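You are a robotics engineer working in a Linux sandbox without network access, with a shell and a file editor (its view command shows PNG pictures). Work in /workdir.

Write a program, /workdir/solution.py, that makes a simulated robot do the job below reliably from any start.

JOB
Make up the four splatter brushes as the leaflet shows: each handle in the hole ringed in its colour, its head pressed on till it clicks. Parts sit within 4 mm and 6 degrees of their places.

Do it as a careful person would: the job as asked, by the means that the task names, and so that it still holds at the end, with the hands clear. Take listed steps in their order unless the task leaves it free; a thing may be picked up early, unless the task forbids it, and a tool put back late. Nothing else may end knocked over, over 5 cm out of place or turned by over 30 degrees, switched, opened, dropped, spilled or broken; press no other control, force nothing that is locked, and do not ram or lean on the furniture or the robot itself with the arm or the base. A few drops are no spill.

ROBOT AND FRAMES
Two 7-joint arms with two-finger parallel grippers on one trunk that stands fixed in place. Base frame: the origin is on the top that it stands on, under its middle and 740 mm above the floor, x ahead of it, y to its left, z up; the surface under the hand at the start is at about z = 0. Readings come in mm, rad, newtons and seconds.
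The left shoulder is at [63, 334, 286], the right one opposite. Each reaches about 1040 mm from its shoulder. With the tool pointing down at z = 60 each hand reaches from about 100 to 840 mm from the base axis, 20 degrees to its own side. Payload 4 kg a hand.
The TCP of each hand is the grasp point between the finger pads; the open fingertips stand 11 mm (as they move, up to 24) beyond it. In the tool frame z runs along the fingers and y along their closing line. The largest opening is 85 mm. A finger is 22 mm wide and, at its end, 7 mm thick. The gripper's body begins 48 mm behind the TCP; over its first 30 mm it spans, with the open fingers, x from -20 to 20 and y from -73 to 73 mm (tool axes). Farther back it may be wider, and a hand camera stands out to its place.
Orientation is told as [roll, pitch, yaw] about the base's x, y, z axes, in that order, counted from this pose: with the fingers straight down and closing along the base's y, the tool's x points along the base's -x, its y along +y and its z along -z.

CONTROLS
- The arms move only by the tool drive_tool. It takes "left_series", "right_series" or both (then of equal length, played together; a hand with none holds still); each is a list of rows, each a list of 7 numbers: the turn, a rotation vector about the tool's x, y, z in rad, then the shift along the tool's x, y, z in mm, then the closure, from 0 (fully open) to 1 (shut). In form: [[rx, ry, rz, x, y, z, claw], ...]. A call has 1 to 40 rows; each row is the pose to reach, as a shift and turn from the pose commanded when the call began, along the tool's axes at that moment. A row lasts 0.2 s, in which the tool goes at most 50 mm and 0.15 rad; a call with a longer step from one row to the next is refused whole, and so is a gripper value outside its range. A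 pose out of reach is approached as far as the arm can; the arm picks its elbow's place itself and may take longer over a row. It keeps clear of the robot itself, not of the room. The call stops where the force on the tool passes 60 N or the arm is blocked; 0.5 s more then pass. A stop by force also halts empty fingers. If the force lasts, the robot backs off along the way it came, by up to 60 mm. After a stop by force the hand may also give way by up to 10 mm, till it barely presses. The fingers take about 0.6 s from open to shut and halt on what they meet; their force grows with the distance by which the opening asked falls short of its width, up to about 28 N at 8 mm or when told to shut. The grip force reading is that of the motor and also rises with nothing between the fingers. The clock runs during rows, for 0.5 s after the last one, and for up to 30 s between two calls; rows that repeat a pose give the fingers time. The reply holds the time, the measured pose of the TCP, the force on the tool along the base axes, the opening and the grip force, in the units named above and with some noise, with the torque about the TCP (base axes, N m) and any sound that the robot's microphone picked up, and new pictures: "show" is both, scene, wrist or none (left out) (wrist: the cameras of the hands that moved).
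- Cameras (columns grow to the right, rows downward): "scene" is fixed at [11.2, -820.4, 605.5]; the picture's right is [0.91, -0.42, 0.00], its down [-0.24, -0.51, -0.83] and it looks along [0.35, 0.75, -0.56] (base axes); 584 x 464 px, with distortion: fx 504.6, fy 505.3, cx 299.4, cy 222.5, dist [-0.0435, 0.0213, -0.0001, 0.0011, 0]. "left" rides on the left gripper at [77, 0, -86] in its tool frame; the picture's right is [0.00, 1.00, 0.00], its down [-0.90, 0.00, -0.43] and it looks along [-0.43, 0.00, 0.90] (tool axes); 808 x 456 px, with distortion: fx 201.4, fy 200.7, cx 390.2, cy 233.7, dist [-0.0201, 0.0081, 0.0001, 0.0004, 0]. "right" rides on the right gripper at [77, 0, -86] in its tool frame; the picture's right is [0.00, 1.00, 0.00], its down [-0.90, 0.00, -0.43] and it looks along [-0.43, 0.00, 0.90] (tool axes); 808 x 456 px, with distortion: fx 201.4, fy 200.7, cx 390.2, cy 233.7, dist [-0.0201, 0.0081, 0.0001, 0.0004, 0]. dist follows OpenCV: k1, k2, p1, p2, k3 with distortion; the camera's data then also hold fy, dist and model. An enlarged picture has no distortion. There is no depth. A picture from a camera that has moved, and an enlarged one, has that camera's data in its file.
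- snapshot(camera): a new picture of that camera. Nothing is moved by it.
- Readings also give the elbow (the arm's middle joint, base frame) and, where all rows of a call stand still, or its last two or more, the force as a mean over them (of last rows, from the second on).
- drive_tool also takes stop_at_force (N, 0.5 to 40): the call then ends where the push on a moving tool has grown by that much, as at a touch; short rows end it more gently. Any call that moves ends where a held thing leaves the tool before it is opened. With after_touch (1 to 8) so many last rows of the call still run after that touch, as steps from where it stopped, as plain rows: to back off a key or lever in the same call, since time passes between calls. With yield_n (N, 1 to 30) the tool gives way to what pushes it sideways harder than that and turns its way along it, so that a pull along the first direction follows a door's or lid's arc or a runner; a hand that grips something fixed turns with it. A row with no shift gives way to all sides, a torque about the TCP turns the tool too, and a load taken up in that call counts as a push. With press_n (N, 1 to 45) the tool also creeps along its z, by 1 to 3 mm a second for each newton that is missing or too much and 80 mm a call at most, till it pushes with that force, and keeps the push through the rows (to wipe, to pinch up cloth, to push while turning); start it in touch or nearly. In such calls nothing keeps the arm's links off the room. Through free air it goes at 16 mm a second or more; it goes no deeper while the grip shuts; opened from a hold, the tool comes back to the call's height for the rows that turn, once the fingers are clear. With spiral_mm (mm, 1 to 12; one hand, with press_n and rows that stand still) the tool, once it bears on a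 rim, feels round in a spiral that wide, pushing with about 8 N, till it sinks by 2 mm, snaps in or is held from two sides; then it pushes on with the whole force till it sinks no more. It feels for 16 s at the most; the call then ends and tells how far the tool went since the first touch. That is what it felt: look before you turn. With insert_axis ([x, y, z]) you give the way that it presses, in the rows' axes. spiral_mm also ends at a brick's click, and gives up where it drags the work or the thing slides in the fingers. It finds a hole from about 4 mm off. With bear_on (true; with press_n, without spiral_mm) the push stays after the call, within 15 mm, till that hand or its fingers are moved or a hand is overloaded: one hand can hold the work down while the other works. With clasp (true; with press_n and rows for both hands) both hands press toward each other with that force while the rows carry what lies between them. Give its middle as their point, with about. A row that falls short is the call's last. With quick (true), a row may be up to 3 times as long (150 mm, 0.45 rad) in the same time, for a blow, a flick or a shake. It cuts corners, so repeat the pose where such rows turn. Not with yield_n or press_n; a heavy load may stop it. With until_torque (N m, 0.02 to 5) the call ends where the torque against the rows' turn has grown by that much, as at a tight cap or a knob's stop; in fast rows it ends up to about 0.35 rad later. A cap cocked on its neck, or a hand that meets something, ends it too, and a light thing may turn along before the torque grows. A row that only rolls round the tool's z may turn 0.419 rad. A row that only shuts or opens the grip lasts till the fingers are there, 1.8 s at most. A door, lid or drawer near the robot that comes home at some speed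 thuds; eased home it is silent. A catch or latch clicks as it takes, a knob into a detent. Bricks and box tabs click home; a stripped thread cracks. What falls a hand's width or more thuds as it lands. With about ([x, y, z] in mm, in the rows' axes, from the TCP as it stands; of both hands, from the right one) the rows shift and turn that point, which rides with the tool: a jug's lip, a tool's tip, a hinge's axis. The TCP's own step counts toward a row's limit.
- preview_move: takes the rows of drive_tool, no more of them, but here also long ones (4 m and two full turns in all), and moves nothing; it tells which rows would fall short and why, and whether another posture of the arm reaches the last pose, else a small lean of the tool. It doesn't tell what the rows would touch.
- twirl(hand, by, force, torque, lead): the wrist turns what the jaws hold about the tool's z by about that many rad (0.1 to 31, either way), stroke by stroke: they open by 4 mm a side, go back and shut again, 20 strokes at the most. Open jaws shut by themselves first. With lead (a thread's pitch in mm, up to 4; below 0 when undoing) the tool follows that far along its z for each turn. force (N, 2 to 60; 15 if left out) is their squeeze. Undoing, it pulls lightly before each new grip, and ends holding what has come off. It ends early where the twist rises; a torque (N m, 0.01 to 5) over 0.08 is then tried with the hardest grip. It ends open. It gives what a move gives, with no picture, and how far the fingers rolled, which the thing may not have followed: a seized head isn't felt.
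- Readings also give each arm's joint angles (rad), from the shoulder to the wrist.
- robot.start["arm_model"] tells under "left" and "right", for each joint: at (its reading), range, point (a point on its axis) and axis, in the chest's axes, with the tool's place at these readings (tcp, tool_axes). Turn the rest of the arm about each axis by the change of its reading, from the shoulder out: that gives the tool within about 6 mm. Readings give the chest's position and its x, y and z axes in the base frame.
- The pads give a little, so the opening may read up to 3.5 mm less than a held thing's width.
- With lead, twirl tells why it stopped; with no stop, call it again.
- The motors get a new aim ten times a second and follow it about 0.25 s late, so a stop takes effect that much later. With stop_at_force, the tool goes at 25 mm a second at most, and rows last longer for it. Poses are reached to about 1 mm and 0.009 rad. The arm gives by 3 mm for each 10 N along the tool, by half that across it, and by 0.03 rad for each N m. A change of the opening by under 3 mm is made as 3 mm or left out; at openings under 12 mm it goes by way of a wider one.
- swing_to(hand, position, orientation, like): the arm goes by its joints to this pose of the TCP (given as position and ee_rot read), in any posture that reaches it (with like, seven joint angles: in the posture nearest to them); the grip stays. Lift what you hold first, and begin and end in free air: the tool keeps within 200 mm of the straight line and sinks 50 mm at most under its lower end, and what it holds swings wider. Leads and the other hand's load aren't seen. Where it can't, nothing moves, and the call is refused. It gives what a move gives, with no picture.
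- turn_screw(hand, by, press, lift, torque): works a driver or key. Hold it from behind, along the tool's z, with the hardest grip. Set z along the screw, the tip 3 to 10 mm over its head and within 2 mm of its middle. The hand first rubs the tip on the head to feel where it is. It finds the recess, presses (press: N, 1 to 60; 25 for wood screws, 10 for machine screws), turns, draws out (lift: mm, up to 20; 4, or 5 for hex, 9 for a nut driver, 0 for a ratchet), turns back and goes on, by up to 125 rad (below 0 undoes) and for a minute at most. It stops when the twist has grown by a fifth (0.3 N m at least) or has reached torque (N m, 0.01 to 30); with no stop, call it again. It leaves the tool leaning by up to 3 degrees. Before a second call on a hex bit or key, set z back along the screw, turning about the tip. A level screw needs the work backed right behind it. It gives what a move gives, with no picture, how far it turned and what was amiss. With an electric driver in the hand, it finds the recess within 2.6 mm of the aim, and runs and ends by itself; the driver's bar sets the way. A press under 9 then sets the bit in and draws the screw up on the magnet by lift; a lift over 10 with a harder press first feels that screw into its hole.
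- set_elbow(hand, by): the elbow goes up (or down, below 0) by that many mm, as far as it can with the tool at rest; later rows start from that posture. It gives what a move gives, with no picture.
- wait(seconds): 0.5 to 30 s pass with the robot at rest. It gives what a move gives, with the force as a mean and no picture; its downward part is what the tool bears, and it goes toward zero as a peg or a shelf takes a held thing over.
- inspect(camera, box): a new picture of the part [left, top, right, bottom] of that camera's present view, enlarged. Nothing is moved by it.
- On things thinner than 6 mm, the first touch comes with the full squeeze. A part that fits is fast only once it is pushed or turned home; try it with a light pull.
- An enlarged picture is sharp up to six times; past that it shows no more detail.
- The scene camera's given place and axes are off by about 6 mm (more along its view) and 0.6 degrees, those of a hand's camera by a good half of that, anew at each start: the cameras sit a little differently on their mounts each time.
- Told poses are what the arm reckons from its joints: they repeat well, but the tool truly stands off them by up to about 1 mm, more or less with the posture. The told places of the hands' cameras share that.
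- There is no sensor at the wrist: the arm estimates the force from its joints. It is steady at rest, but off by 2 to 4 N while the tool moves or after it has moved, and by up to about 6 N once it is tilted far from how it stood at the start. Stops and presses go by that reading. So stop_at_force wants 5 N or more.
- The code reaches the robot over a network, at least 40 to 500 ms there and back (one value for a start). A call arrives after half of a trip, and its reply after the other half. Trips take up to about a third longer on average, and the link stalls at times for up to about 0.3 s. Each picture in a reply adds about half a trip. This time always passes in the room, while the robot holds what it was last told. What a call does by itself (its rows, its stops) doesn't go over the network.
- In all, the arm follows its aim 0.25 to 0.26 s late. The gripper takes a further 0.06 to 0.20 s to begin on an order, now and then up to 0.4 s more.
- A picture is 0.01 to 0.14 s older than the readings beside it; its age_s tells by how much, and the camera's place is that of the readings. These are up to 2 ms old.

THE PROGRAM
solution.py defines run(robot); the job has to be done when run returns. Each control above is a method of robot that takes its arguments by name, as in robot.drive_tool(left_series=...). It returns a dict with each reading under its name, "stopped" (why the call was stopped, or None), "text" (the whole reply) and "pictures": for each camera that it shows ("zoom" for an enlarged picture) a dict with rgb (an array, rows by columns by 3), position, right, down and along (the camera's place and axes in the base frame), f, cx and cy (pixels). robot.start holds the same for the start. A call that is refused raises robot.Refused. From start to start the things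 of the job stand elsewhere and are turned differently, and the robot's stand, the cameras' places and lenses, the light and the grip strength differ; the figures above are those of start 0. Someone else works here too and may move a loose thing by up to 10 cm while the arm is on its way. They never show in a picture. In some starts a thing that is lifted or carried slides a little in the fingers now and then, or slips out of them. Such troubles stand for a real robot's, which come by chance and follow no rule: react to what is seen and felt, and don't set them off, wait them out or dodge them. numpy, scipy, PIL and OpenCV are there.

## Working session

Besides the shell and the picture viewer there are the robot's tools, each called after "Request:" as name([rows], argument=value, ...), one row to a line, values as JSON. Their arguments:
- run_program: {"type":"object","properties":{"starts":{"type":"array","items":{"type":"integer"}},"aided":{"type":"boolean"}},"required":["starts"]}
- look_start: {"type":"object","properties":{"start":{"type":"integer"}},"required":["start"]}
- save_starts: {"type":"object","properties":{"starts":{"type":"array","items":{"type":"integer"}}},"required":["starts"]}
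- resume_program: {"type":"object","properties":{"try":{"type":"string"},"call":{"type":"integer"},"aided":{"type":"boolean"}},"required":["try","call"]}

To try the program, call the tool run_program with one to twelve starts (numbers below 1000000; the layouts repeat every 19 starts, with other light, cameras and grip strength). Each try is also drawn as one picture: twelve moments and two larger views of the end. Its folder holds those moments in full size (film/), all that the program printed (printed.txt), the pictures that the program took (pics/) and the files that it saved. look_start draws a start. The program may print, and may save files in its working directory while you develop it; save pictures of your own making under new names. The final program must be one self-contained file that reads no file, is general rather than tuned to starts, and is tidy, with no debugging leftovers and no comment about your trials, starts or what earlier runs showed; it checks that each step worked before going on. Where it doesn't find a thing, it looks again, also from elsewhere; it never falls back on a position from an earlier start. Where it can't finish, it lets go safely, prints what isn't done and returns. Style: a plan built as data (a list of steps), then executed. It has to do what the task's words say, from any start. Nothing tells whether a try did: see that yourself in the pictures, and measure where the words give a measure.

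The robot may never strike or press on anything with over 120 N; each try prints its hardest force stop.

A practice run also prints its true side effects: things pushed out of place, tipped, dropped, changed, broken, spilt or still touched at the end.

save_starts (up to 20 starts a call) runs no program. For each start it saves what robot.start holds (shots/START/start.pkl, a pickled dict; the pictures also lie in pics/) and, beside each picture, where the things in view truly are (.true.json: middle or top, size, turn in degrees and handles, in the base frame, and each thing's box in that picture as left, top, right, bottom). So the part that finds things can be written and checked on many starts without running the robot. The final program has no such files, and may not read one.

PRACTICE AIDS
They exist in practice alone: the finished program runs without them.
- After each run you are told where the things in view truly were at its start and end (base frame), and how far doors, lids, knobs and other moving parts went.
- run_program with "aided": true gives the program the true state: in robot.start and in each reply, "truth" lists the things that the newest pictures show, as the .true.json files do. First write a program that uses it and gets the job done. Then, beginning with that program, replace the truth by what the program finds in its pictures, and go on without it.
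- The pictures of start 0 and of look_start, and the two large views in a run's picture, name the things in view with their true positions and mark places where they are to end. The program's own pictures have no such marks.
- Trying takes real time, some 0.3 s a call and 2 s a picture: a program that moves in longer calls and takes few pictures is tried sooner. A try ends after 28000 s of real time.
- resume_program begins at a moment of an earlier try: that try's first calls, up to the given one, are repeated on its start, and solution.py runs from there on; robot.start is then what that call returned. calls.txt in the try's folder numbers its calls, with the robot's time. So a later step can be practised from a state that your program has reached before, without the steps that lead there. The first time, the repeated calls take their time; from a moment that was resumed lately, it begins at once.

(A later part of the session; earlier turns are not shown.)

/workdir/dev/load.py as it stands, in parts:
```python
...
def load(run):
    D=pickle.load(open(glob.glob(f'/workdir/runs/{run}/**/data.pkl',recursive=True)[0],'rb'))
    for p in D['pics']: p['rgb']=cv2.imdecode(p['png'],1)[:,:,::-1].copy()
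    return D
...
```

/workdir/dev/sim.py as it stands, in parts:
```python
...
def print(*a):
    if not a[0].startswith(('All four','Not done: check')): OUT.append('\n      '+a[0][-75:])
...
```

```bash
cd /workdir && grep -n "" runs/060_start336/log.txt | sed -n '/fan/,$p' | cut -c1-220 | awk 'NR>0' | sed -n '1,400p' | grep -n "\[3[6-9][0-9]\|\[[4-9][0-9][0-9]\|Trouble\|STOP" | cut -d: -f3- | head -170
```

```text
[363 p94 1177s] gauge stencil [ 0.29  0.12  0.33 -2.14  0.48] at [ 273.6 -166.1  191.5] tilt 0.5 yaw -151.4 err [-0.4 -0.1  0.5] true tilt 1 yaw -65.0
[363 p94 1177s] spigot blue [ 0.22 -0.62  0.03  0.02] at [ 272.4 -166.2   73. ] tilt 1.5 yaw -38.6 err [-0.6 -1.2 -1. ] true tilt 0 yaw -136.0
[365 p95 1180s] gauge stencil [ 0.31 -0.09  0.1   0.01 -0.25] at [ 272.9 -165.8  172. ] tilt 0.2 yaw -151.5 err [-0.1  0.2  0. ] true tilt 1 yaw -65.0
[365 p95 1180s] spigot blue [ 0.23  0.17 -0.17  0.01] at [ 272.7 -166.5   73. ] tilt 1.6 yaw -38.6 err [-0.3 -1.5 -1. ] true tilt 0 yaw -136.0
[366 p95 1185s] mount stencil [ 8.73 -0.7  -0.2   0.2 ] at [ 274.  -165.3  149.1] tilt 0.2 yaw -151.5 err [-0.  -0.3  0.1] true tilt 1 yaw -66.0
[370 p95 1192s] press stencil [ 1.   4.  18.5  1.3 -0.4  7.2] at [ 274.2 -166.   142.4] tilt 0.1 yaw -151.4 err [0.2 0.  0.4] true tilt 1 yaw -65.0
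[382 p98 1225s] upright stencil 0.25 at [ 273.2 -166.2  141.4] tilt 0.3 yaw -151.4 err [-0.8 -0.2 -0.6] true tilt 1 yaw -66.0
[388 p101 1244s] spot fan [0.3  0.16] at [ 318.5 -349.    14.6] tilt 101.7 yaw -29.9 err [-0.5  1.  -0.4] true tilt 102 yaw -29.0
[392 p102 1265s] pregrasp fan [ 0.27 -1.    1.2  40.    0.56  0.08 -0.11] at [ 319.1 -349.3   14.7] tilt 101.7 yaw -29.7 err [ 0.1  0.7 -0.3] true tilt 102 yaw -29.0
[394 p102 1270s] shut fan [17.2  1.9 -1.1 -0.2] at [ 319.1 -349.3   14.7] tilt 101.7 yaw -29.7 err [-0.9 -0.3 -0.3] true tilt 98 yaw -27.0
[399 p103 1288s] gauge fan [ 0.3   0.57 -0.04  1.6  -1.72] at [ 465.6 -403.5   75.1] tilt 1.8 yaw -179.9 err [ 0.6  0.5 -0.9] true tilt 5 yaw -177.0
   STOPPED 401 drive_tool stopped in row 1 (right hand): the held thing left the tool; the commanded pose is now the measured one
[401 p103 1292s] down fan [15.29  1.8   0.2  -0.9 ] at [ 465.3 -403.9   42.9] tilt 0.1 yaw -179.8 err [ 14.3 -38.9  35.9] true tilt 96 yaw -173.0
Trouble while trying to press the fan head onto the black handle: the fan head slipped out of the fingers
[413 p106 1329s] follow stand [0.35 0.36 2.67] at [ 299.6 -153.1    0. ] tilt 0.0 yaw 29.0 err [-0.4 -2.1] true tilt 0 yaw 29.0
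[421 p109 1356s] spot fan [0.26 0.08] at [ 451.1 -365.2    7. ] tilt 95.9 yaw -173.0 err [ 0.1 -0.2  0. ] true tilt 96 yaw -173.0
[427 p112 1376s] spot fan [0.26 0.09] at [ 451.1 -365.5    7.2] tilt 96.3 yaw -172.8 err [ 0.1 -0.5  0.2] true tilt 96 yaw -173.0
[430 p113 1387s] pregrasp fan [ 0.2  -1.    0.8  60.   -0.41  0.07 -0.61] at [ 451.5 -366.1    7.4] tilt 96.3 yaw -172.7 err [ 0.5 -1.1  0.4] true tilt 96 yaw -173.0
[432 p113 1392s] shut fan [17.2 -0.2  0.1  0.9] at [ 451.5 -366.1    7.4] tilt 96.3 yaw -172.7 err [ 0.5 -1.1 -0.6] true tilt 95 yaw -173.0
[438 p114 1408s] gauge fan [ 0.25 -0.95  0.49  1.4   0.6 ] at [ 538.6 -440.2   75.4] tilt 0.5 yaw 134.8 err [ 0.6  0.8 -2.6] true tilt 1 yaw 132.0
[440 p114 1416s] down fan [-2.07  1.5  -2.2   1.4 ] at [ 538.2 -440.9   25.5] tilt 0.2 yaw 134.9 err [ 0.2  0.1 -2.5] true tilt 0 yaw 132.0
[452 p117 1447s] upright fan 0.21 at [ 537.4 -441.    27.2] tilt 0.0 yaw 135.0 err [ 0.4  0.  -0.8] true tilt 0 yaw 132.0
[455 p118 1456s] pregrasp fan [ 0.28 -1.    0.    0.   -0.45  0.33  0.02] at [ 537.5 -441.5   27.2] tilt 0.0 yaw 134.9 err [ 0.5 -0.5 -0.8] true tilt 0 yaw 132.0
[457 p118 1461s] shut fan [ 4.   1.5 -0.2  0.7] at [ 537.5 -441.5   27.2] tilt 0.0 yaw 134.9 err [ 0.5 -0.5 -0.8] true tilt 1 yaw 135.0
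   STOPPED 458 drive_tool stopped in row 7 (right hand): the held thing left the tool; the commanded pose is now the measured one
Trouble while trying to press the fan head onto the black handle: the right hand was stopped: stopped in row 7 (right hand): the held thing left the tool; the commanded pose is now the measured one
[470 p121 1494s] follow stand [0.32 0.33 2.43] at [ 299.5 -152.9    0.2] tilt 0.0 yaw 29.0 err [-0.5 -1.9] true tilt 0 yaw 29.0
[484 p124 1543s] spot fan [-0.73 -0.78] at [ 214.6 -190.4   51.4] tilt 84.1 yaw -162.9 err [-322.4  252.6   23.4] true tilt 0 yaw 136.0
[496 p127 1588s] spot round [-0.01 -0.  ] at [ 341.1 -178.6   55.6] tilt 96.5 yaw 28.5 err [ 69.1 120.4  40.6] true tilt 99 yaw 60.0
[504 p130 1612s] spot fan [ 0.14 -1.03] at [ 285.9 -158.4   59.6] tilt 100.0 yaw 19.1 err [-251.1  284.6   31.6] true tilt 0 yaw 136.0
[516 p133 1654s] spot fan [0.11 0.02] at [ 227.1 -214.5   33.3] tilt 0.0 yaw 49.2 err [-309.9  228.5    5.3] true tilt 0 yaw 136.0
[527 p136 1688s] spot round [0.08 0.09] at [ 330.8 -172.2   27.2] tilt 0.0 yaw 0.0 err [ 58.8 126.8  12.2] true tilt 99 yaw 60.0
[534 p139 1713s] spot fan [0.21 0.13] at [ 537.2 -442.7   26.9] tilt 0.0 yaw 139.1 err [ 0.2  0.3 -1.1] true tilt 0 yaw 136.0
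[540 p142 1732s] upright fan 0.22 at [ 537.5 -443.    27.9] tilt 0.0 yaw 140.5 err [ 0.5  0.  -0.1] true tilt 0 yaw 136.0
[543 p143 1745s] pregrasp fan [ 0.3  -1.    0.    0.   -0.32  0.65  0.02] at [ 537.3 -443.7   27.9] tilt 0.0 yaw 140.4 err [ 0.3 -0.7 -0.1] true tilt 0 yaw 136.0
[545 p143 1750s] shut fan [ 4.   0.2  0.5 -0.5] at [ 537.3 -443.7   27.9] tilt 0.0 yaw 140.4 err [ 0.3 -0.7 -0.1] true tilt 1 yaw 140.0
   STOPPED 548 swing_to stopped (right hand): the held thing left the tool; the commanded pose is now the measured one
Trouble while trying to press the fan head onto the black handle: the swing was stopped: stopped (right hand): the held thing left the tool; the commanded pose is now the measured one
[557 p145 1782s] follow stand [0.37 0.37 1.43] at [ 298.8 -152.1   -0. ] tilt 0.0 yaw 28.9 err [-1.2 -1.1] true tilt 0 yaw 29.0
[566 p148 1810s] spot fan [0.19 0.17] at [ 532.1 -280.6    7.4] tilt 96.0 yaw -127.0 err [ 0.1 -0.6 -0.6] true tilt 96 yaw -129.0
[579 p151 1860s] spot fan [-0.49 -0.84] at [ 233.1 -198.    54.6] tilt 96.6 yaw -151.4 err [-298.9   82.    46.6] true tilt 96 yaw -129.0
[591 p154 1896s] spot fan [0.09 0.01] at [ 293.2 -147.2   65.1] tilt 104.7 yaw 109.4 err [-238.8  132.8   57.1] true tilt 96 yaw -129.0
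[602 p157 1941s] spot fan [ 0.12 -0.01] at [205.1  97.2  34.1] tilt 86.1 yaw 171.8 err [-326.9  377.2   26.1] true tilt 96 yaw -129.0
[612 p160 1973s] follow stand [0.36 0.36 2.67] at [ 299.1 -153.3    0. ] tilt 0.0 yaw 28.9 err [-0.9 -2.3] true tilt 0 yaw 29.0
[621 p163 2001s] spot fan [0.15 0.14] at [ 532.1 -280.4    7.7] tilt 94.6 yaw 59.6 err [ 0.1 -0.4 -0.3] true tilt 96 yaw -129.0
[627 p166 2021s] spot round [0.14 0.23] at [ 273.3 -298.6   16.4] tilt 98.7 yaw 149.7 err [1.3 0.4 1.4] true tilt 99 yaw 60.0
[635 p169 2046s] spot fan [0.08 0.05] at [ 271.6 -190.6   58.4] tilt 99.6 yaw 155.2 err [-260.4   89.4   50.4] true tilt 96 yaw -129.0
[648 p172 2091s] spot fan [0.12 0.02] at [ 227.6 -214.2   33.1] tilt 0.0 yaw -116.1 err [-304.4   65.8   25.1] true tilt 96 yaw -129.0
[656 p175 2119s] spot round [-0.52 -0.46] at [ 208.3 -197.2   63.9] tilt 86.9 yaw 29.4 err [-63.7 101.8  48.9] true tilt 99 yaw 60.0
[667 p178 2154s] spot fan [ 0.1  -2.92] at [ 390.5 -123.8   28.9] tilt 0.0 yaw 82.8 err [-141.5  156.2   20.9] true tilt 96 yaw -129.0
[673 p181 2174s] spot round [-0.03  0.06] at [ 335.3 -163.8   57.7] tilt 100.5 yaw 30.3 err [ 63.3 135.2  42.7] true tilt 99 yaw 60.0
[679 p184 2196s] spot fan [0.11 0.03] at [ 307.4 -165.2   60.7] tilt 88.3 yaw -151.0 err [-224.6  114.8   52.7] true tilt 96 yaw -129.0
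[685 p187 2217s] upright fan 0.1 at [ 326.7 -135.3  143.7] tilt 5.5 yaw 132.7 err [-205.3  144.7  135.7] true tilt 96 yaw -129.0
[691 p190 2235s] spot round [-0.    0.01] at [ 364.9 -163.6   59.8] tilt 95.0 yaw 55.3 err [ 92.9 135.4  44.8] true tilt 99 yaw 60.0
[701 p193 2280s] follow stand [0.4  0.4  1.02] at [ 298.9 -150.9    0.1] tilt 0.0 yaw 28.6 err [-1.1  0.1] true tilt 0 yaw 29.0
[712 p196 2318s] spot round [0.13 0.27] at [ 271.9 -298.7   14.6] tilt 98.4 yaw 149.1 err [-0.1  0.3 -0.4] true tilt 99 yaw 60.0
[722 p199 2348s] spot round [-0.01  0.08] at [498.9  85.9   8.7] tilt 76.9 yaw 92.1 err [226.9 384.9  -6.3] true tilt 99 yaw 60.0
[735 p202 2390s] spot fan [ 0.12 -0.  ] at [ 227.5 -215.1   31.2] tilt 0.0 yaw -119.6 err [-304.5   64.9   23.2] true tilt 96 yaw -129.0
[748 p205 2431s] spot fan [-0.02 -0.13] at [ 274.6 -174.9   29.8] tilt 0.0 yaw 11.3 err [-257.4  105.1   21.8] true tilt 96 yaw -129.0
[753 p207 2446s] follow stand [0.37 0.37 1.8 ] at [ 299.  -152.3   -0. ] tilt 0.0 yaw 29.0 err [-1.  -1.3] true tilt 0 yaw 29.0
[760 p210 2470s] spot round [0.1  0.24] at [ 272.7 -298.3   15.5] tilt 99.5 yaw 149.8 err [0.7 0.7 0.5] true tilt 99 yaw 60.0
[768 p213 2495s] spot fan [0.18 0.16] at [ 532.2 -280.2    6.7] tilt 94.9 yaw -126.5 err [ 0.2 -0.2 -1.3] true tilt 96 yaw -129.0
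[779 p216 2530s] spot round [0.08 0.1 ] at [ 230.2 -200.3   56.5] tilt 96.8 yaw 118.8 err [-41.8  98.7  41.5] true tilt 99 yaw 60.0
[791 p219 2574s] spot round [-0.72 -0.05] at [ 292.6 -144.    64. ] tilt 105.1 yaw 144.6 err [ 20.6 155.   49. ] true tilt 99 yaw 60.0
[802 p222 2617s] spot fan [ 0.1  -0.03] at [199.9  96.6  29.2] tilt 87.9 yaw 1.7 err [-332.1  376.6   21.2] true tilt 96 yaw -129.0
[810 p225 2646s] spot fan [ 0.09 -0.07] at [ 215.3 -168.9   58.4] tilt 106.0 yaw 94.1 err [-316.7  111.1   50.4] true tilt 96 yaw -129.0
Trouble while trying to press the fan head onto the black handle: the fan head is nowhere to be seen
[824 p228 2685s] follow stand [0.31 0.31 2.75] at [ 298.7 -153.3    0. ] tilt 0.0 yaw 29.0 err [-1.3 -2.3] true tilt 0 yaw 29.0
[833 p231 2713s] spot fan [0.19 0.18] at [ 531.8 -280.5    8.2] tilt 95.3 yaw -128.9 err [-0.2 -0.5  0.2] true tilt 96 yaw -129.0
[844 p234 2760s] spot round [-0.7  -0.58] at [ 219.5 -197.4   62. ] tilt 87.5 yaw 118.0 err [-52.5 101.6  47. ] true tilt 99 yaw 60.0
[855 p237 2798s] spot fan [ 0.04 -0.01] at [ 289.6 -179.9   59.4] tilt 90.4 yaw 50.2 err [-242.4  100.1   51.4] true tilt 96 yaw -129.0
[862 p240 2823s] spot round [-0.05 -0.05] at [ 176.3 -405.8    4.7] tilt 86.2 yaw -175.8 err [ -95.7 -106.8  -10.3] true tilt 99 yaw 60.0
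[869 p243 2847s] spot fan [ 0.12 -0.04] at [ 375.6 -127.4   28.8] tilt 0.0 yaw -159.6 err [-156.4  152.6   20.8] true tilt 96 yaw -129.0
[877 p246 2876s] follow stand [0.3  0.3  3.46] at [ 300.  -153.1    0.2] tilt 0.0 yaw 29.6 err [-0.  -2.1] true tilt 0 yaw 29.0
[886 p249 2906s] spot fan [0.24 0.14] at [ 531.8 -280.7    7.8] tilt 95.6 yaw -127.7 err [-0.2 -0.7 -0.2] true tilt 96 yaw -129.0
[892 p252 2927s] spot round [0.11 0.27] at [ 271.7 -298.8   14.8] tilt 98.7 yaw 150.0 err [-0.3  0.2 -0.2] true tilt 99 yaw 60.0
[899 p255 2951s] spot fan [0.23 0.1 ] at [ 532.  -280.7    7.9] tilt 95.7 yaw -127.4 err [ 0.  -0.7 -0.1] true tilt 96 yaw -129.0
Trouble while trying to press the fan head onto the black handle: the fan head cannot be gripped where it is
[910 p258 2987s] follow stand [0.29 0.3  3.38] at [ 299.4 -153.2    0.1] tilt 0.0 yaw 29.5 err [-0.6 -2.2] true tilt 0 yaw 29.0
[919 p261 3018s] spot fan [0.23 0.17] at [ 531.9 -280.6    8.1] tilt 95.8 yaw -128.1 err [-0.1 -0.6  0.1] true tilt 96 yaw -129.0
Trouble while trying to press the fan head onto the black handle: the fan head cannot be gripped where it is
[928 p263 3050s] follow stand [0.38 0.38 1.53] at [ 299.  -152.2   -0. ] tilt 0.0 yaw 28.9 err [-1.  -1.2] true tilt 0 yaw 29.0
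[937 p266 3078s] spot fan [0.23 0.18] at [ 531.5 -280.5    8.7] tilt 95.5 yaw 53.4 err [-0.5 -0.5  0.7] true tilt 96 yaw -129.0
Trouble while trying to press the fan head onto the black handle: the fan head cannot be gripped where it is
[949 p269 3114s] follow stand [0.36 0.37 2.16] at [ 299.3 -152.7    0.1] tilt 0.0 yaw 29.0 err [-0.7 -1.7] true tilt 0 yaw 29.0
[958 p272 3143s] spot fan [0.2  0.12] at [ 532.  -280.6    6.9] tilt 95.9 yaw -127.4 err [ 0.  -0.6 -1.1] true tilt 96 yaw -129.0
Trouble while trying to press the fan head onto the black handle: the fan head cannot be gripped where it is
```

View /workdir/runs/060_start336/film.png

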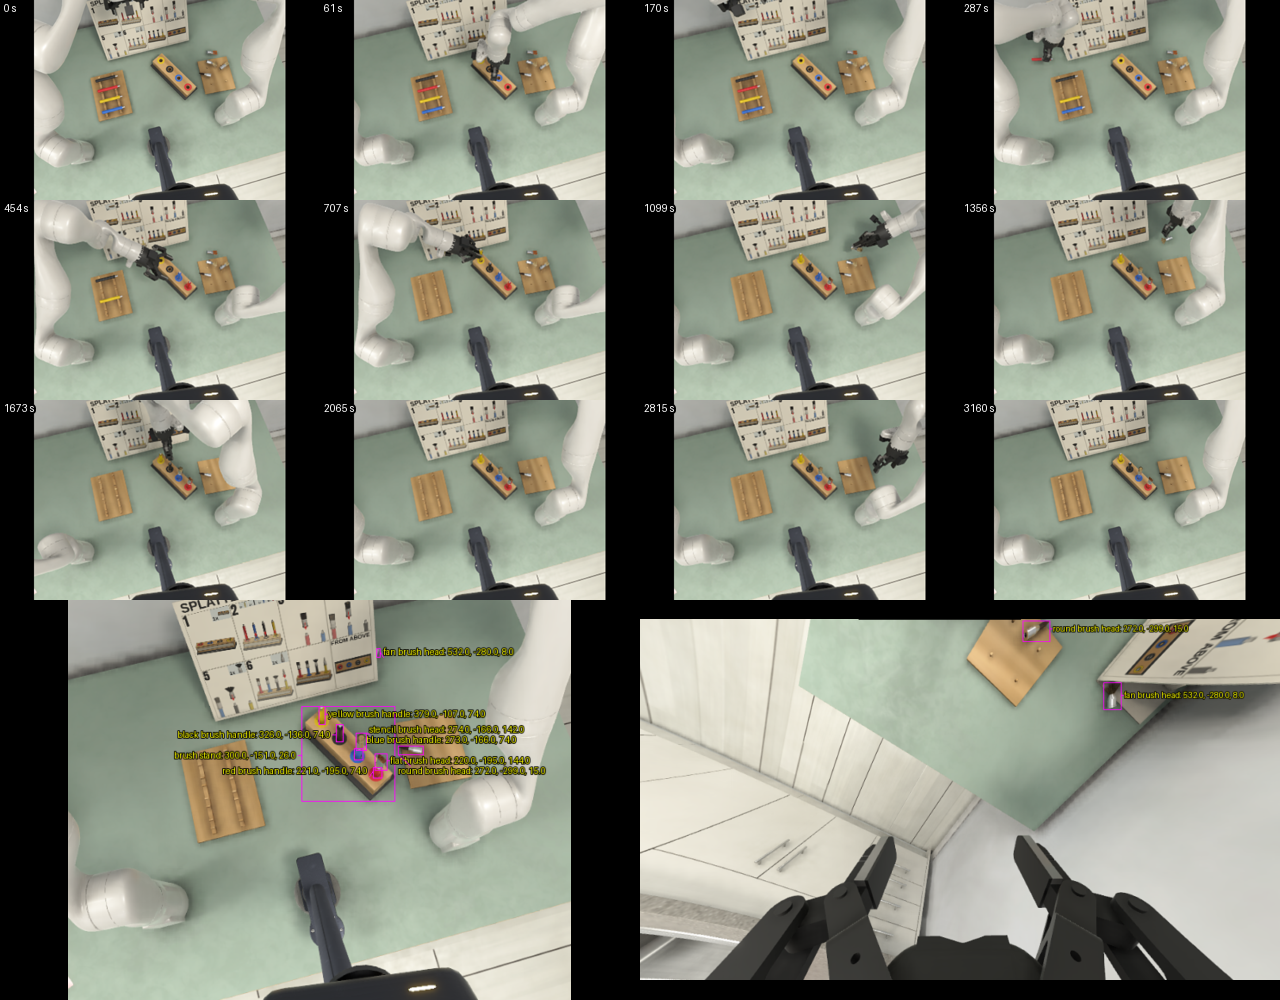

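```bash
cd /workdir && cat dev/ov.py | head -40; OMP_NUM_THREADS=1 python dev/ov.py 060_start336 3 520 146 147 148 247 248 249 270 271 272 2>&1 | tail -3; sed -n 540,552p runs/060_start336/calls.txt | cut -c1-260
```

```text
exec(open("/workdir/dev/common.py").read())
def loadr(r):
    D=pickle.load(open(glob.glob(f'/workdir/runs/{r}*/data.pkl')[0],'rb'))
    class L(dict):
        def __missing__(s,k):
            p=dict(D['pics'][k]); p['rgb']=cv2.imdecode(p['png'],1)[:,:,::-1]
            s[k]=View(p,Pose(*p['camera']),Pose(*p['tool']),[b.at(Pose(*p['tool'])) for b in finger_blocks(p['w'])]); return s[k]
    D['V']=L(); return D
if __name__=='__main__':
    D=loadr(sys.argv[1]); ims=[]
    for k in map(int,sys.argv[4:]):
        v=D['V'][k]; im=bgr(v)
        for n in D['notes']:
            if n['pic']==k and n['tag'] in('gauge','ring','spigot','pregrasp','examine','spot','upright','check'): draw(v,SHAPES[n['name']],Pose(*n['pose']),col=(0,255,0),im=im)
        cv2.putText(im,str(k),(3,18),0,.7,(0,255,255),2); ims.append(im)
    mont(ims,int(sys.argv[2]),int(sys.argv[3]),'/workdir/view/m.png')
540 1733.0 s inspect
541 1742.5 s swing_to
542 1745.1 s drive_tool
543 1745.5 s inspect
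544 1748.5 s drive_tool
545 1750.2 s drive_tool
546 1753.6 s drive_tool
547 1758.4 s swing_to
548 1761.6 s swing_to
549 1764.4 s drive_tool
550 1766.3 s drive_tool
551 1768.4 s drive_tool
552 1770.0 s drive_tool
```

View /workdir/view/m.png

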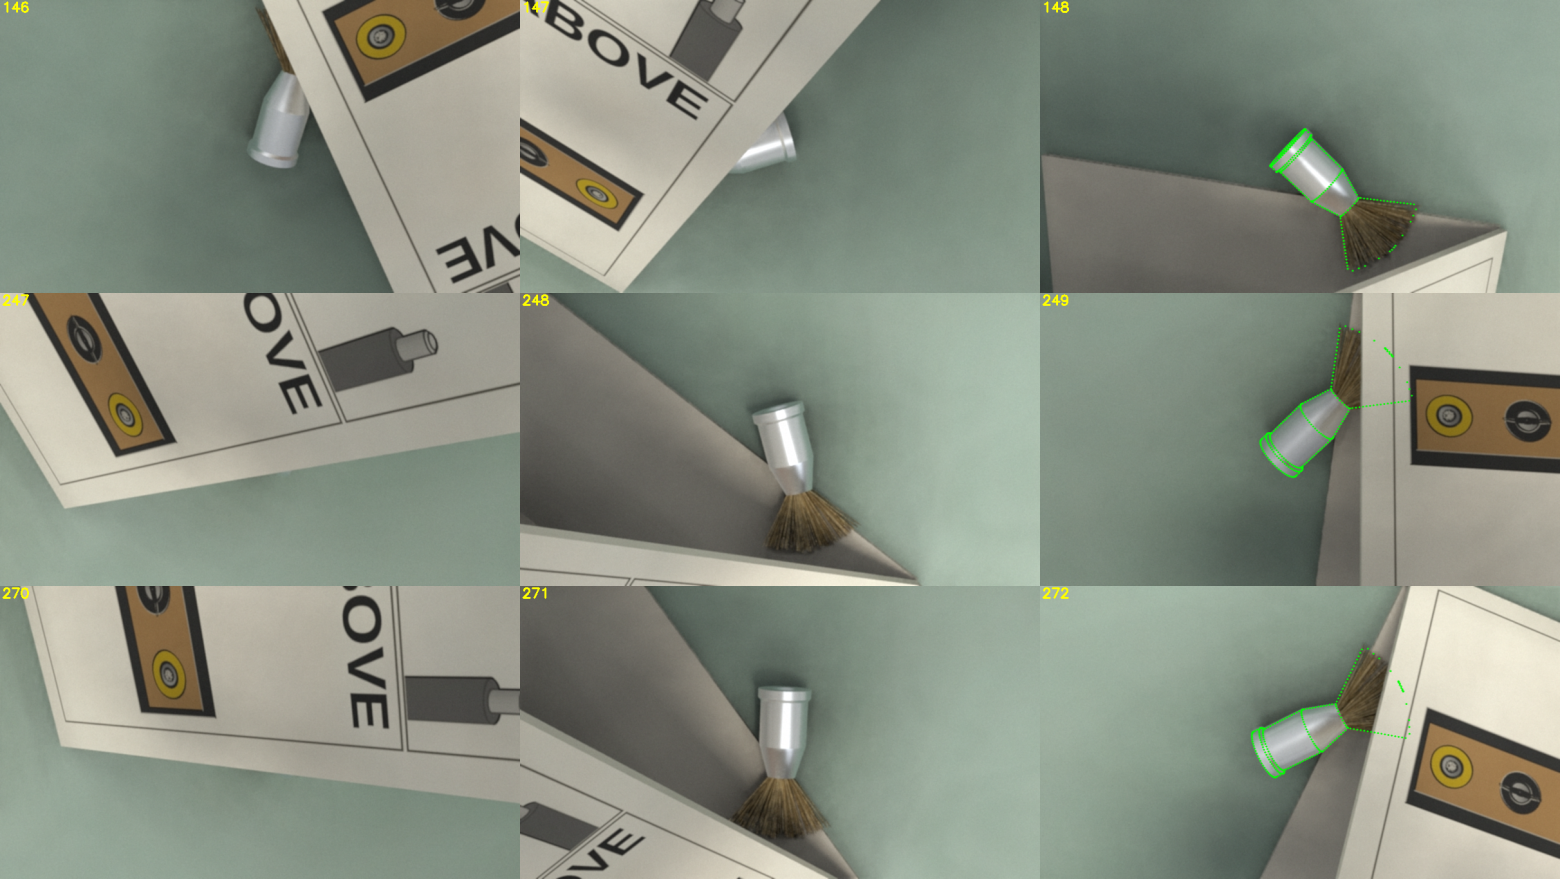

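```bash
cd /workdir && cat dev/common.py; cat dev/mock.py; cat dev/simr.py; cat dev/t50.py | head -60; ls shots | head -30
```

```text
import sys,glob,time; sys.path.insert(0,'/workdir/dev')
from load import *; from mont import mont
exec(''.join(open(f).read() for f in sorted(glob.glob('/workdir/src/*.py'))))
np.set_printoptions(precision=2,suppress=True,linewidth=170)
def rot_of(rpy): return Rotation.from_euler('xyz',rpy).as_matrix()@TOOL_DOWN
def told(p):
    tool=Pose(np.array(p['tcp']),rot_of(p['rpy']))
    return View(p,Pose(np.array(p['position']),Rotation.from_matrix(np.array([p['right'],p['down'],p['along']]).T).as_matrix()),tool)
def draw(view,shape,pose,col=(0,0,255),crop=None,im=None,usable=None):
    if im is None: im=view.rgb[:,:,::-1].astype('u1').copy()
    loc,_=shape.outline(pose.into(view.camera.p),1.0); P=pose.out(loc)
    P=P[view.shows(P)]
    for u in view.project(P): cv2.circle(im,(int(u[0]*16+.5),int(u[1]*16+.5)),14,col,-1,cv2.LINE_AA,4)
    if crop:
        c=view.project(pose.along(shape.length/2)); im=cv2.getRectSubPix(im,(crop,crop),(float(int(c[0])),float(int(c[1]))))
    return im
def load2(run):
    D=load(run)
    for p in D['pics']: p['view']=View(p,Pose(*p['camera']),Pose(*p['tool']),[b.at(Pose(*p['tool'])) for b in finger_blocks(p.get('w',85))])
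    return D
def bgr(v): return v.rgb[:,:,::-1].astype('u1').copy()
RUNS2=sorted([f.split('/')[-1] for f in glob.glob('/workdir/runs/01[456]_start*')],key=lambda r:int(r.split('start')[1]))
exec(open('/workdir/dev/dbg.py').read())
import gc
def loadc(r):
    gc.collect()
    D=load2(r); C={}
    for k in (0,1): C.update(pickle.load(open(f'/workdir/dev/cal{k}.pk','rb')))
    for p in D['pics']: p['view'].camera=p['view'].tool@Pose(*C[r,p['hand']][:2])
    D['mat']={h:Chart([p['view'] for p in D['pics'] if p['tag']=='survey' and p['hand']==h],np.arange(70,660,3.),np.arange(-620,560,3.)).mat for h in('left','right')}
    D['V']=lambda tag,hand=None:[p['view'] for p in D['pics'] if p['tag']==tag and hand in(None,p['hand'])]
    return D
from common import *
import json
exec(open('/workdir/dev/dbg.py').read())
def truth_of(s):
    T={}
    for f in glob.glob(f'/workdir/shots/{s}/pics/*.true.json'):
        for t in json.load(open(f))['things']: T[t['name']]=t
    return list(T.values())
class Mock:
    class Refused(Exception): pass
    def __init__(s,n):
        s.start=pickle.load(open(f'/workdir/shots/{n}/start.pkl','rb')); s.start['truth']=truth_of(n); s.r=dict(s.start); s.ch={h:Chain(s.start,h) for h in('left','right')}; s.dist=0; s.n=0
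    def put(s,h,q):
        s.dist+=np.abs(q-s.r[h+'_joint angles']).max(); s.n+=1
        p,R,_,_=s.ch[h].forward(q); s.r=dict(s.r); s.r[h+'_position']=p[0]; s.r[h+'_ee_rot']=Rotation.from_matrix(R[0]@TOOL_DOWN).as_euler('xyz'); s.r[h+'_joint angles']=q; return s.r
    def swing_to(s,hand,position,orientation,like): return s.put(hand,np.array(like))
    def drive_tool(s,**k):
        for h in ('left','right'):
            if h+'_series' in k:
                q=np.array(s.r[h+'_joint angles'])[None]; p,R,_,_=s.ch[h].forward(q); P=Pose(p[0],R[0])
                for row in k[h+'_series']: q,ok=s.ch[h].solve(P@Pose(np.array(row[3:6]),turn(row[:3])),q)
                if not ok[0]: print('   (short)')
                s.put(h,q[0])
        return s.r
    def inspect(s,camera,box): return {'pictures':{'zoom':dict(rgb=np.zeros((8,8,3)),f=1,cx=0,cy=0)}}
import sys; ARGS=sys.argv[1:]; sys.argv=['x']; __name__='x'
exec(open('/workdir/dev/sim.py').read())
STARTS=[*range(20),29,38,48,*range(100,119)]
def layout(seed):
    rng=np.random.default_rng(seed); U=rng.uniform
    while True:
        lx=U(440,560); sy=U(-150,100); w={}
        w['leaflet']=level(lx,sy+U(-130,100),0,U(-.09,.15)); w['stand']=level(lx-U(135,285),sy,0,U(0,6.3))
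        for fx,parts,pose in (('rack',RINGS,level(lx-U(100,200),sy+U(210,345),0,np.radians(U(-122,-79)))),('board',HEADS,level(lx-U(135,210),sy-U(190,365),0,np.radians(U(-103,-64))))):
            src={n:Pose(*p) for n,p in W[rng.integers(19)].items()}
            T=pose@Pose(src[fx].p*[1,1,0],src[fx].R).inverse()
            if fx=='board': T=pose@level(0,0,0,np.pi*rng.integers(2))@Pose(src[fx].p*[1,1,0],src[fx].R).inverse()
            for n in (fx,*parts): w[n]=T@src[n]
        def pts(n):
            if n in FIXTURES:
                h=SHAPES[n].solids[0].half; return w[n].out([(a*h[0],b*h[1],5) for a in np.linspace(-1,1,9) for b in np.linspace(-1,1,9)])
            return SHAPES[n].balls(w[n])[:,:3]
        B=lambda *ns:[b for n in ns for b in SHAPES[n].blocks(w[n])]
        if w['stand'].p[0]<195 or w['rack'].p[1]>400 or w['board'].p[1]<-385 or w['rack'].p[0]<265 or w['board'].p[0]<255: continue
        if min(clearance(B('stand'),pts('rack')),clearance(B('stand'),pts('board')),clearance(B('leaflet'),np.vstack([pts(n) for n in('stand','rack','board')])))<8: continue
        if min(clearance(B('stand'),pts(n)) for n in HEADS)<20 or max(w['leaflet'].into(w[n].along(25))[0] for n in HEADS)>-40 or min(w[n].p[1] for n in HEADS)<-480: continue
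        return w
for seed in range(int(ARGS[0]),int(ARGS[1])):
    t0=time.time(); OUT.clear(); WORLD.clear(); w=layout(seed); WORLD.update(w); m=M(STARTS[seed%len(STARTS)]); m.i=seed; STATE['edge']=-600
    run(m); s=' '.join(OUT).replace('L45/0.4','').replace('R0/0.0','')
    builtins.print('%3d'%seed,'TROUBLE' if '\n' in s else 'ok',len(OUT),'sw%d %.0fs'%(m.swings,time.time()-t0),*(['%s(%.0f,%.0f,%.0f)'%(n[:2],*w[n].p[:2],np.degrees(yaw_of(w[n]))) for n in FIXTURES]+[s] if '\n' in s or len(OUT)>16 else []),flush=True)
import sys; sys.argv=['x']; __name__='x'
exec(open('/workdir/dev/sim.py').read())
import builtins
# heads lying against the leaflet or the stand, at several headings
for i,fx in itertools.product((0,5),('leaflet','stand')):
  for name,z,dip in (('fan',9.3,.04),('fan',9.3,.11),('stencil',9.3,0),('round',9.3,.125),('flat',9.3,.11)):
    res=[]
    for ang in (0,8,172,180):
        WORLD.clear(); WORLD.update({n:Pose(*p) for n,p in W[i].items() if n in FIXTURES}); m=M(i); m.i=i; STATE['edge']=-600
        cell=Cell(m); find_fixtures(cell,cell.arms['left'],0); [cell.park(a) for a in cell.arms.values()]
        F=WORLD[fx]
        if fx=='leaflet': base,outd=F.out([0,-120,0]),-F.R[:,0]
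        else:
            s=-np.sign(F.R[0,1]); base,outd=F.out([20,s*31,0]),s*F.R[:,1]
        yaw=np.arctan2(outd[1],outd[0])+np.pi/2+np.radians(ang)
        for d in np.arange(-5,60,.5):
            P=lying(base+d*outd+z*UP,2,yaw,dip); zz=np.linspace(0,SHAPES[name].length,30); a,b=SHAPES[name].radii(zz)
            pts=np.vstack([P.out(np.c_[a*np.cos(t),b*np.sin(t),zz]) for t in np.arange(0,6.3,.3)])
            if clearance(SHAPES[fx].blocks(F),pts)>(-3 if fx=='leaflet' else 0): break
        cell.places[name]=P
        c,ch=best_take(cell,cell.arms['right'],name,P,[next_grip(name,P),*FREEING_GRIPS])
        res.append('%d:%s'%(ang,'--' if ch is None else ('R' if ch[1] is RAISING_GRIP else 'FE'[FREEING_GRIPS.index(ch[1])])+'%.0f'%c))
    builtins.print(i,fx,name,dip,' '.join(res),flush=True)
0
1
10
100
101
102
103
104
105
106
107
108
109
11
110
111
112
113
114
115
116
117
118
12
13
14
15
16
17
18
```

```bash
cd /workdir && ls runs/060_start336/film runs/060_start336/pics | head -40; cat shots/0/pics/000_scene.true.json | python -c "
import json,sys
for t in json.load(sys.stdin):
    if 'leaflet' in str(t): print(t)"
```

```text
runs/060_start336/film:
00_0s.png
01_61s.png
02_170s.png
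03_287s.png
04_454s.png
05_707s.png
06_1099s.png
07_1356s.png
08_1673s.png
09_2065s.png
10_2815s.png
11_3160s.png

runs/060_start336/pics:
000_left.json
000_left.png
000_right.json
000_right.png
000_scene.json
000_scene.png
013_zoom.json
013_zoom.png
018_zoom.json
018_zoom.png
022_zoom.json
022_zoom.png
025_zoom.json
025_zoom.png
028_zoom.json
028_zoom.png
030_zoom.json
030_zoom.png
034_zoom.json
034_zoom.png
043_zoom.json
043_zoom.png
047_zoom.json
047_zoom.png
049_zoom.json
```

```bash
cd /workdir && cat dev/sim.py; python - <<'E'
import json,glob
for s in (0,1,2):
  for f in glob.glob(f'/workdir/shots/{s}/pics/*.true.json'):
    for t in json.load(open(f))['things']:
        if 'leaflet' in t['name']: print(f,t)
E
grep "fixture leaflet" runs/060_start336/log.txt | head -3; python - <<'E'
import pickle,numpy as np
D=pickle.load(open('/workdir/runs/060_start336/data.pkl','rb'))
for n in D['notes']:
    if n['tag']=='fixture' and n['name']=='leaflet': print(n['pic'],np.round(n['pose'][0],1),np.round(np.degrees(np.arctan2(n['pose'][1][1,0],n['pose'][1][0,0])),1),round(n['values'],2))
E
```

```text
"""Whole plan on kinematics alone, with perfect sight. usage: sim.py seedbase starts..."""
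exec(open("/workdir/dev/mock.py").read())
exec("".join(open(f).read() for f in sorted(glob.glob("/workdir/src/*.py"))))
H={}
for k in (0,1): H.update(pickle.load(open(f'/workdir/dev/heads{k}.pk','rb')))
import os
if not os.path.exists('/workdir/dev/worlds.pk'):
    W={}
    for i in range(19):
        T=pickle.load(open(glob.glob(f'/workdir/runs/{RUNS2[i]}/**/data.pkl',recursive=True)[0],'rb'))['truth']
        W[i]={n:true_pose(n,t) for n,t in T.items() if n in SHAPES}
        for n in HEADS: W[i][n]=Pose(*H[RUNS2[i],n][:2])
        W[i]={n:(p.p,p.R) for n,p in W[i].items()}
    pickle.dump(W,open('/workdir/dev/worlds.pk','wb'))
W=pickle.load(open('/workdir/dev/worlds.pk','rb'))
LOGQ=[]; ROUTES=[]; OUT=[]; WORLD={}; STATE={}
def note(tag,name,values,pose):
    if tag=='pregrasp': OUT.append("%s%s%.0f/%.1f"%(name[:3],'L' if values[1]>0 else 'R',values[3],values[2]))
def spy(r): return r
class M(Mock):
    low=1e9; high=0
    def put(s,h,q):
        r=Mock.put(s,h,q); r['stopped']=None; r['text']='heard: snap' if STATE.get('press') else ''; return r
    def swing_to(s,hand,position,orientation,like):
        if STATE['cell'].arms[hand].load: s.high=max(s.high,position[2])
        LOGQ.append((s.i,hand,bool(STATE['cell'].arms[hand].load),*position,*like))
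        s.swings=getattr(s,'swings',0)+1
        return s.put(hand,np.array(like))
    def drive_tool(s,**k):
        for h in ('left','right'):
            if h+'_series' in k:
                q=np.array(s.r[h+'_joint angles'])[None]; p,R,_,_=s.ch[h].forward(q); P=Pose(p[0],R[0]); ch=s.ch[h]
                for row in k[h+'_series']: q,ok=ch.solve(P@Pose(np.array(row[3:6]),turn(row[:3])),q)
                if not ok[0]: OUT.append('(short)')
                s.put(h,q[0]); c=k[h+'_series'][-1][6]; s.r[h+'_grip_width']=85*(1-c) if c<1 else STATE['w']
        return s.r
def fit_outline(shape,pose,*a,**k): return pose,0.5
def shaken_fit(part,pose,views): return pose,0.5
def gauge(arm): return 1
def find_fixtures(cell,arm,views):
    cell.places.update({n:WORLD[n] for n in FIXTURES})
    P=np.array(list(itertools.product(range(70,650,18),range(-620,560,18),[0])),float)
    room=np.minimum(clearance([b for n,p in WORLD.items() if n!=arm.load for b in SHAPES[n].blocks(p)],P[:,None]+10*UP),np.minimum(np.minimum(P[:,1]-STATE['edge'],615-P[:,0]),560-P[:,1]))
    cell.bare=P[room>12],room[room>12]
def true_mount(views,mount,stand): return mount,stand
def survey(cell,arm,attempt=0):
    overview(cell,arm,attempt); find_fixtures(cell,arm,0); cell.places.update({n:WORLD[n] for n in RINGS if n!=arm.load})
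def examine_handle(cell,arm,colour,spot): cell.views(arm,spot,140); cell.places[colour]=WORLD[colour]
def examine_spot(cell,arm,spot):
    cell.views(arm,spot,100); n=min(HEADS,key=lambda n:np.linalg.norm(WORLD[n].along(16)-spot)); cell.places[n]=WORLD[n]
def search_heads(cell,arm,chart,name,afresh):
    for n in HEADS:
        if n not in cell.places: examine_spot(cell,cell.handy(arm,WORLD[n].p),WORLD[n].along(16))
_take,_let_go,_Cell,_mount=take,let_go,Cell,mount_head
def take(cell,name,arm,grip,way,posture):
    STATE['w']=np.mean(grip.widths); return _take(cell,name,arm,grip,way,posture)
def let_go(cell,arm):
    n=arm.load; p=arm.pose@arm.held
    z=(0 if p.p[2]<10 else 20.5 if n in RINGS else 115.5) if is_upright(p) else (6.7 if n in RINGS else 9.5)
    arm.slide(arm.pose.shifted((z-p.p[2])*UP)); _let_go(cell,arm); WORLD[n]=cell.places[n]
    if z<10: OUT[-1]+=('^' if z==0 else '_')+('(%.0f,%.0f)'%tuple(WORLD[n].p[:2]) if os.environ.get('V') else '')
def press_home(cell,arm,tool): cell.fitted.add(arm.load); let_go(cell,arm)
def Cell(robot): STATE['cell']=_Cell(robot); return STATE['cell']
_route=Arm.route
def route(s,goal,*a):
    r=_route(s,goal,*a); ROUTES.append((s.robot.i,s.hand,s.load,s.posture,r)); return r
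Arm.route=route
import builtins
def print(*a):
    if not a[0].startswith(('All four','Not done: check')): OUT.append('\n      '+a[0][-75:])
def scatter(rng):
    for n in (*RINGS,*HEADS):
        if rng.random()<0.5:
            for _ in range(100):
                c=WORLD[n].along(30)+rng.uniform(0,200)*heading(rng.uniform(0,6.3)); c[2]=7.5
                P=lying(c,30,rng.uniform(0,6.3),0.0 if n in RINGS else 0.1)
                bl=[b for m,p in WORLD.items() if m!=n for b in SHAPES[m].blocks(p)]+[WALL.at(WORLD['leaflet']),*TRUNK]+[rod((63,y,0),(63,y,200),60) for y in(-334,334)]
                if c[0]>110 and c[1]>STATE['edge']+20 and clearance(bl,SHAPES[n].balls(P)[:,:3])>14: WORLD[n]=P; break
if __name__=='__main__':
  seed=int(sys.argv[1])
  for i in map(int,sys.argv[2:]):
    t0=time.time(); OUT.clear(); WORLD.update({n:Pose(*p) for n,p in W[i%19].items()}); m=M(i); i%=19; m.i=i; STATE['edge']={1:-490,2:-490,3:-490,10:-550}.get(i,-600)
    if seed: scatter(np.random.default_rng(seed+i))
    run(m); builtins.print('%2d'%i,' '.join(OUT),'| sw%d hi%.0f %.0fs'%(m.swings,m.high,time.time()-t0),flush=True)

  pickle.dump((LOGQ,ROUTES),open('/tmp/logq%s.pk'%sys.argv[2],'wb'))
/workdir/shots/0/pics/000_scene.true.json {'name': 'brush leaflet', 'centre': [652.0, -36.0, 133.0], 'size': [420.0, 193.0, 265.0], 'yaw': -93.0, 'tilt': 0, 'foot_top_z': [0.0, 265.0], 'box': [327, 58, 499, 265]}
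/workdir/shots/0/pics/000_right.true.json {'name': 'brush leaflet', 'centre': [652.0, -36.0, 133.0], 'size': [420.0, 193.0, 265.0], 'yaw': -93.0, 'tilt': 0, 'foot_top_z': [0.0, 265.0], 'box': [473, 234, 866, 464]}
/workdir/shots/0/pics/000_left.true.json {'name': 'brush leaflet', 'centre': [652.0, -36.0, 133.0], 'size': [420.0, 193.0, 265.0], 'yaw': -93.0, 'tilt': 0, 'foot_top_z': [0.0, 265.0], 'box': [244, 215, 483, 373]}
/workdir/shots/1/pics/000_scene.true.json {'name': 'brush leaflet', 'centre': [549.0, 13.0, 133.0], 'size': [420.0, 193.0, 265.0], 'yaw': -88.0, 'tilt': 0, 'foot_top_z': [0.0, 265.0], 'box': [326, 82, 512, 246]}
/workdir/shots/1/pics/000_right.true.json {'name': 'brush leaflet', 'centre': [549.0, 13.0, 133.0], 'size': [420.0, 193.0, 265.0], 'yaw': -88.0, 'tilt': 0, 'foot_top_z': [0.0, 265.0], 'box': [291, 211, 553, 377]}
/workdir/shots/1/pics/000_left.true.json {'name': 'brush leaflet', 'centre': [549.0, 13.0, 133.0], 'size': [420.0, 193.0, 265.0], 'yaw': -88.0, 'tilt': 0, 'foot_top_z': [0.0, 265.0], 'box': [-61, 153, 323, 317]}
/workdir/shots/2/pics/000_scene.true.json {'name': 'brush leaflet', 'centre': [633.0, 88.0, 133.0], 'size': [420.0, 193.0, 265.0], 'yaw': -89.0, 'tilt': 0, 'foot_top_z': [0.0, 265.0], 'box': [69, -24, 322, 197]}
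/workdir/shots/2/pics/000_right.true.json {'name': 'brush leaflet', 'centre': [633.0, 88.0, 133.0], 'size': [420.0, 193.0, 265.0], 'yaw': -89.0, 'tilt': 0, 'foot_top_z': [0.0, 265.0], 'box': [356, 250, 589, 423]}
/workdir/shots/2/pics/000_left.true.json {'name': 'brush leaflet', 'centre': [633.0, 88.0, 133.0], 'size': [420.0, 193.0, 265.0], 'yaw': -89.0, 'tilt': 0, 'foot_top_z': [0.0, 265.0], 'box': [-63, 242, 375, 497]}
1 [472. -71.   0.] 1.4 0.84
8 [460. -68.   0.] 1.4 0.87
15 [466. -71.   0.] 1.4 0.86
58 [466. -71.   0.] 1.4 0.87
106 [466. -71.   0.] 1.4 0.86
121 [466. -71.   0.] 1.4 0.88
145 [466. -71.   0.] 1.4 0.87
160 [466. -68.   0.] 1.4 0.87
193 [466. -71.   0.] 1.4 0.88
207 [466. -71.   0.] 1.4 0.88
228 [466. -68.   0.] 1.4 0.86
246 [466. -68.   0.] 1.4 0.88
258 [466. -71.   0.] 1.4 0.87
263 [466. -71.   0.] 1.4 0.86
269 [466. -68.   0.] 1.4 0.86
```

View /workdir/runs/060_start336/pics/000_scene.png

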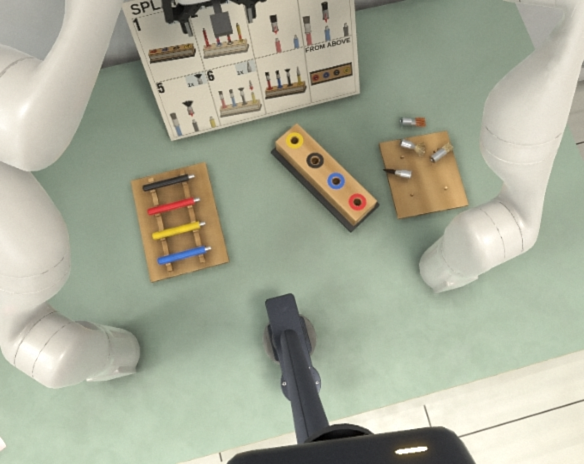

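```bash
cd /workdir && OMP_NUM_THREADS=1 python dev/ov.py 060_start336 2 780 143 144 145 159 161 162 2>&1 | tail -3; python - <<'E'
from PIL import Image
im=Image.open('/workdir/runs/060_start336/film.png'); print(im.size)
im.crop((1000,610,1280,780)).resize((1400,850),Image.LANCZOS).save('/workdir/view/leaf_side.png')
E
```

```text
(1280, 1000)
```

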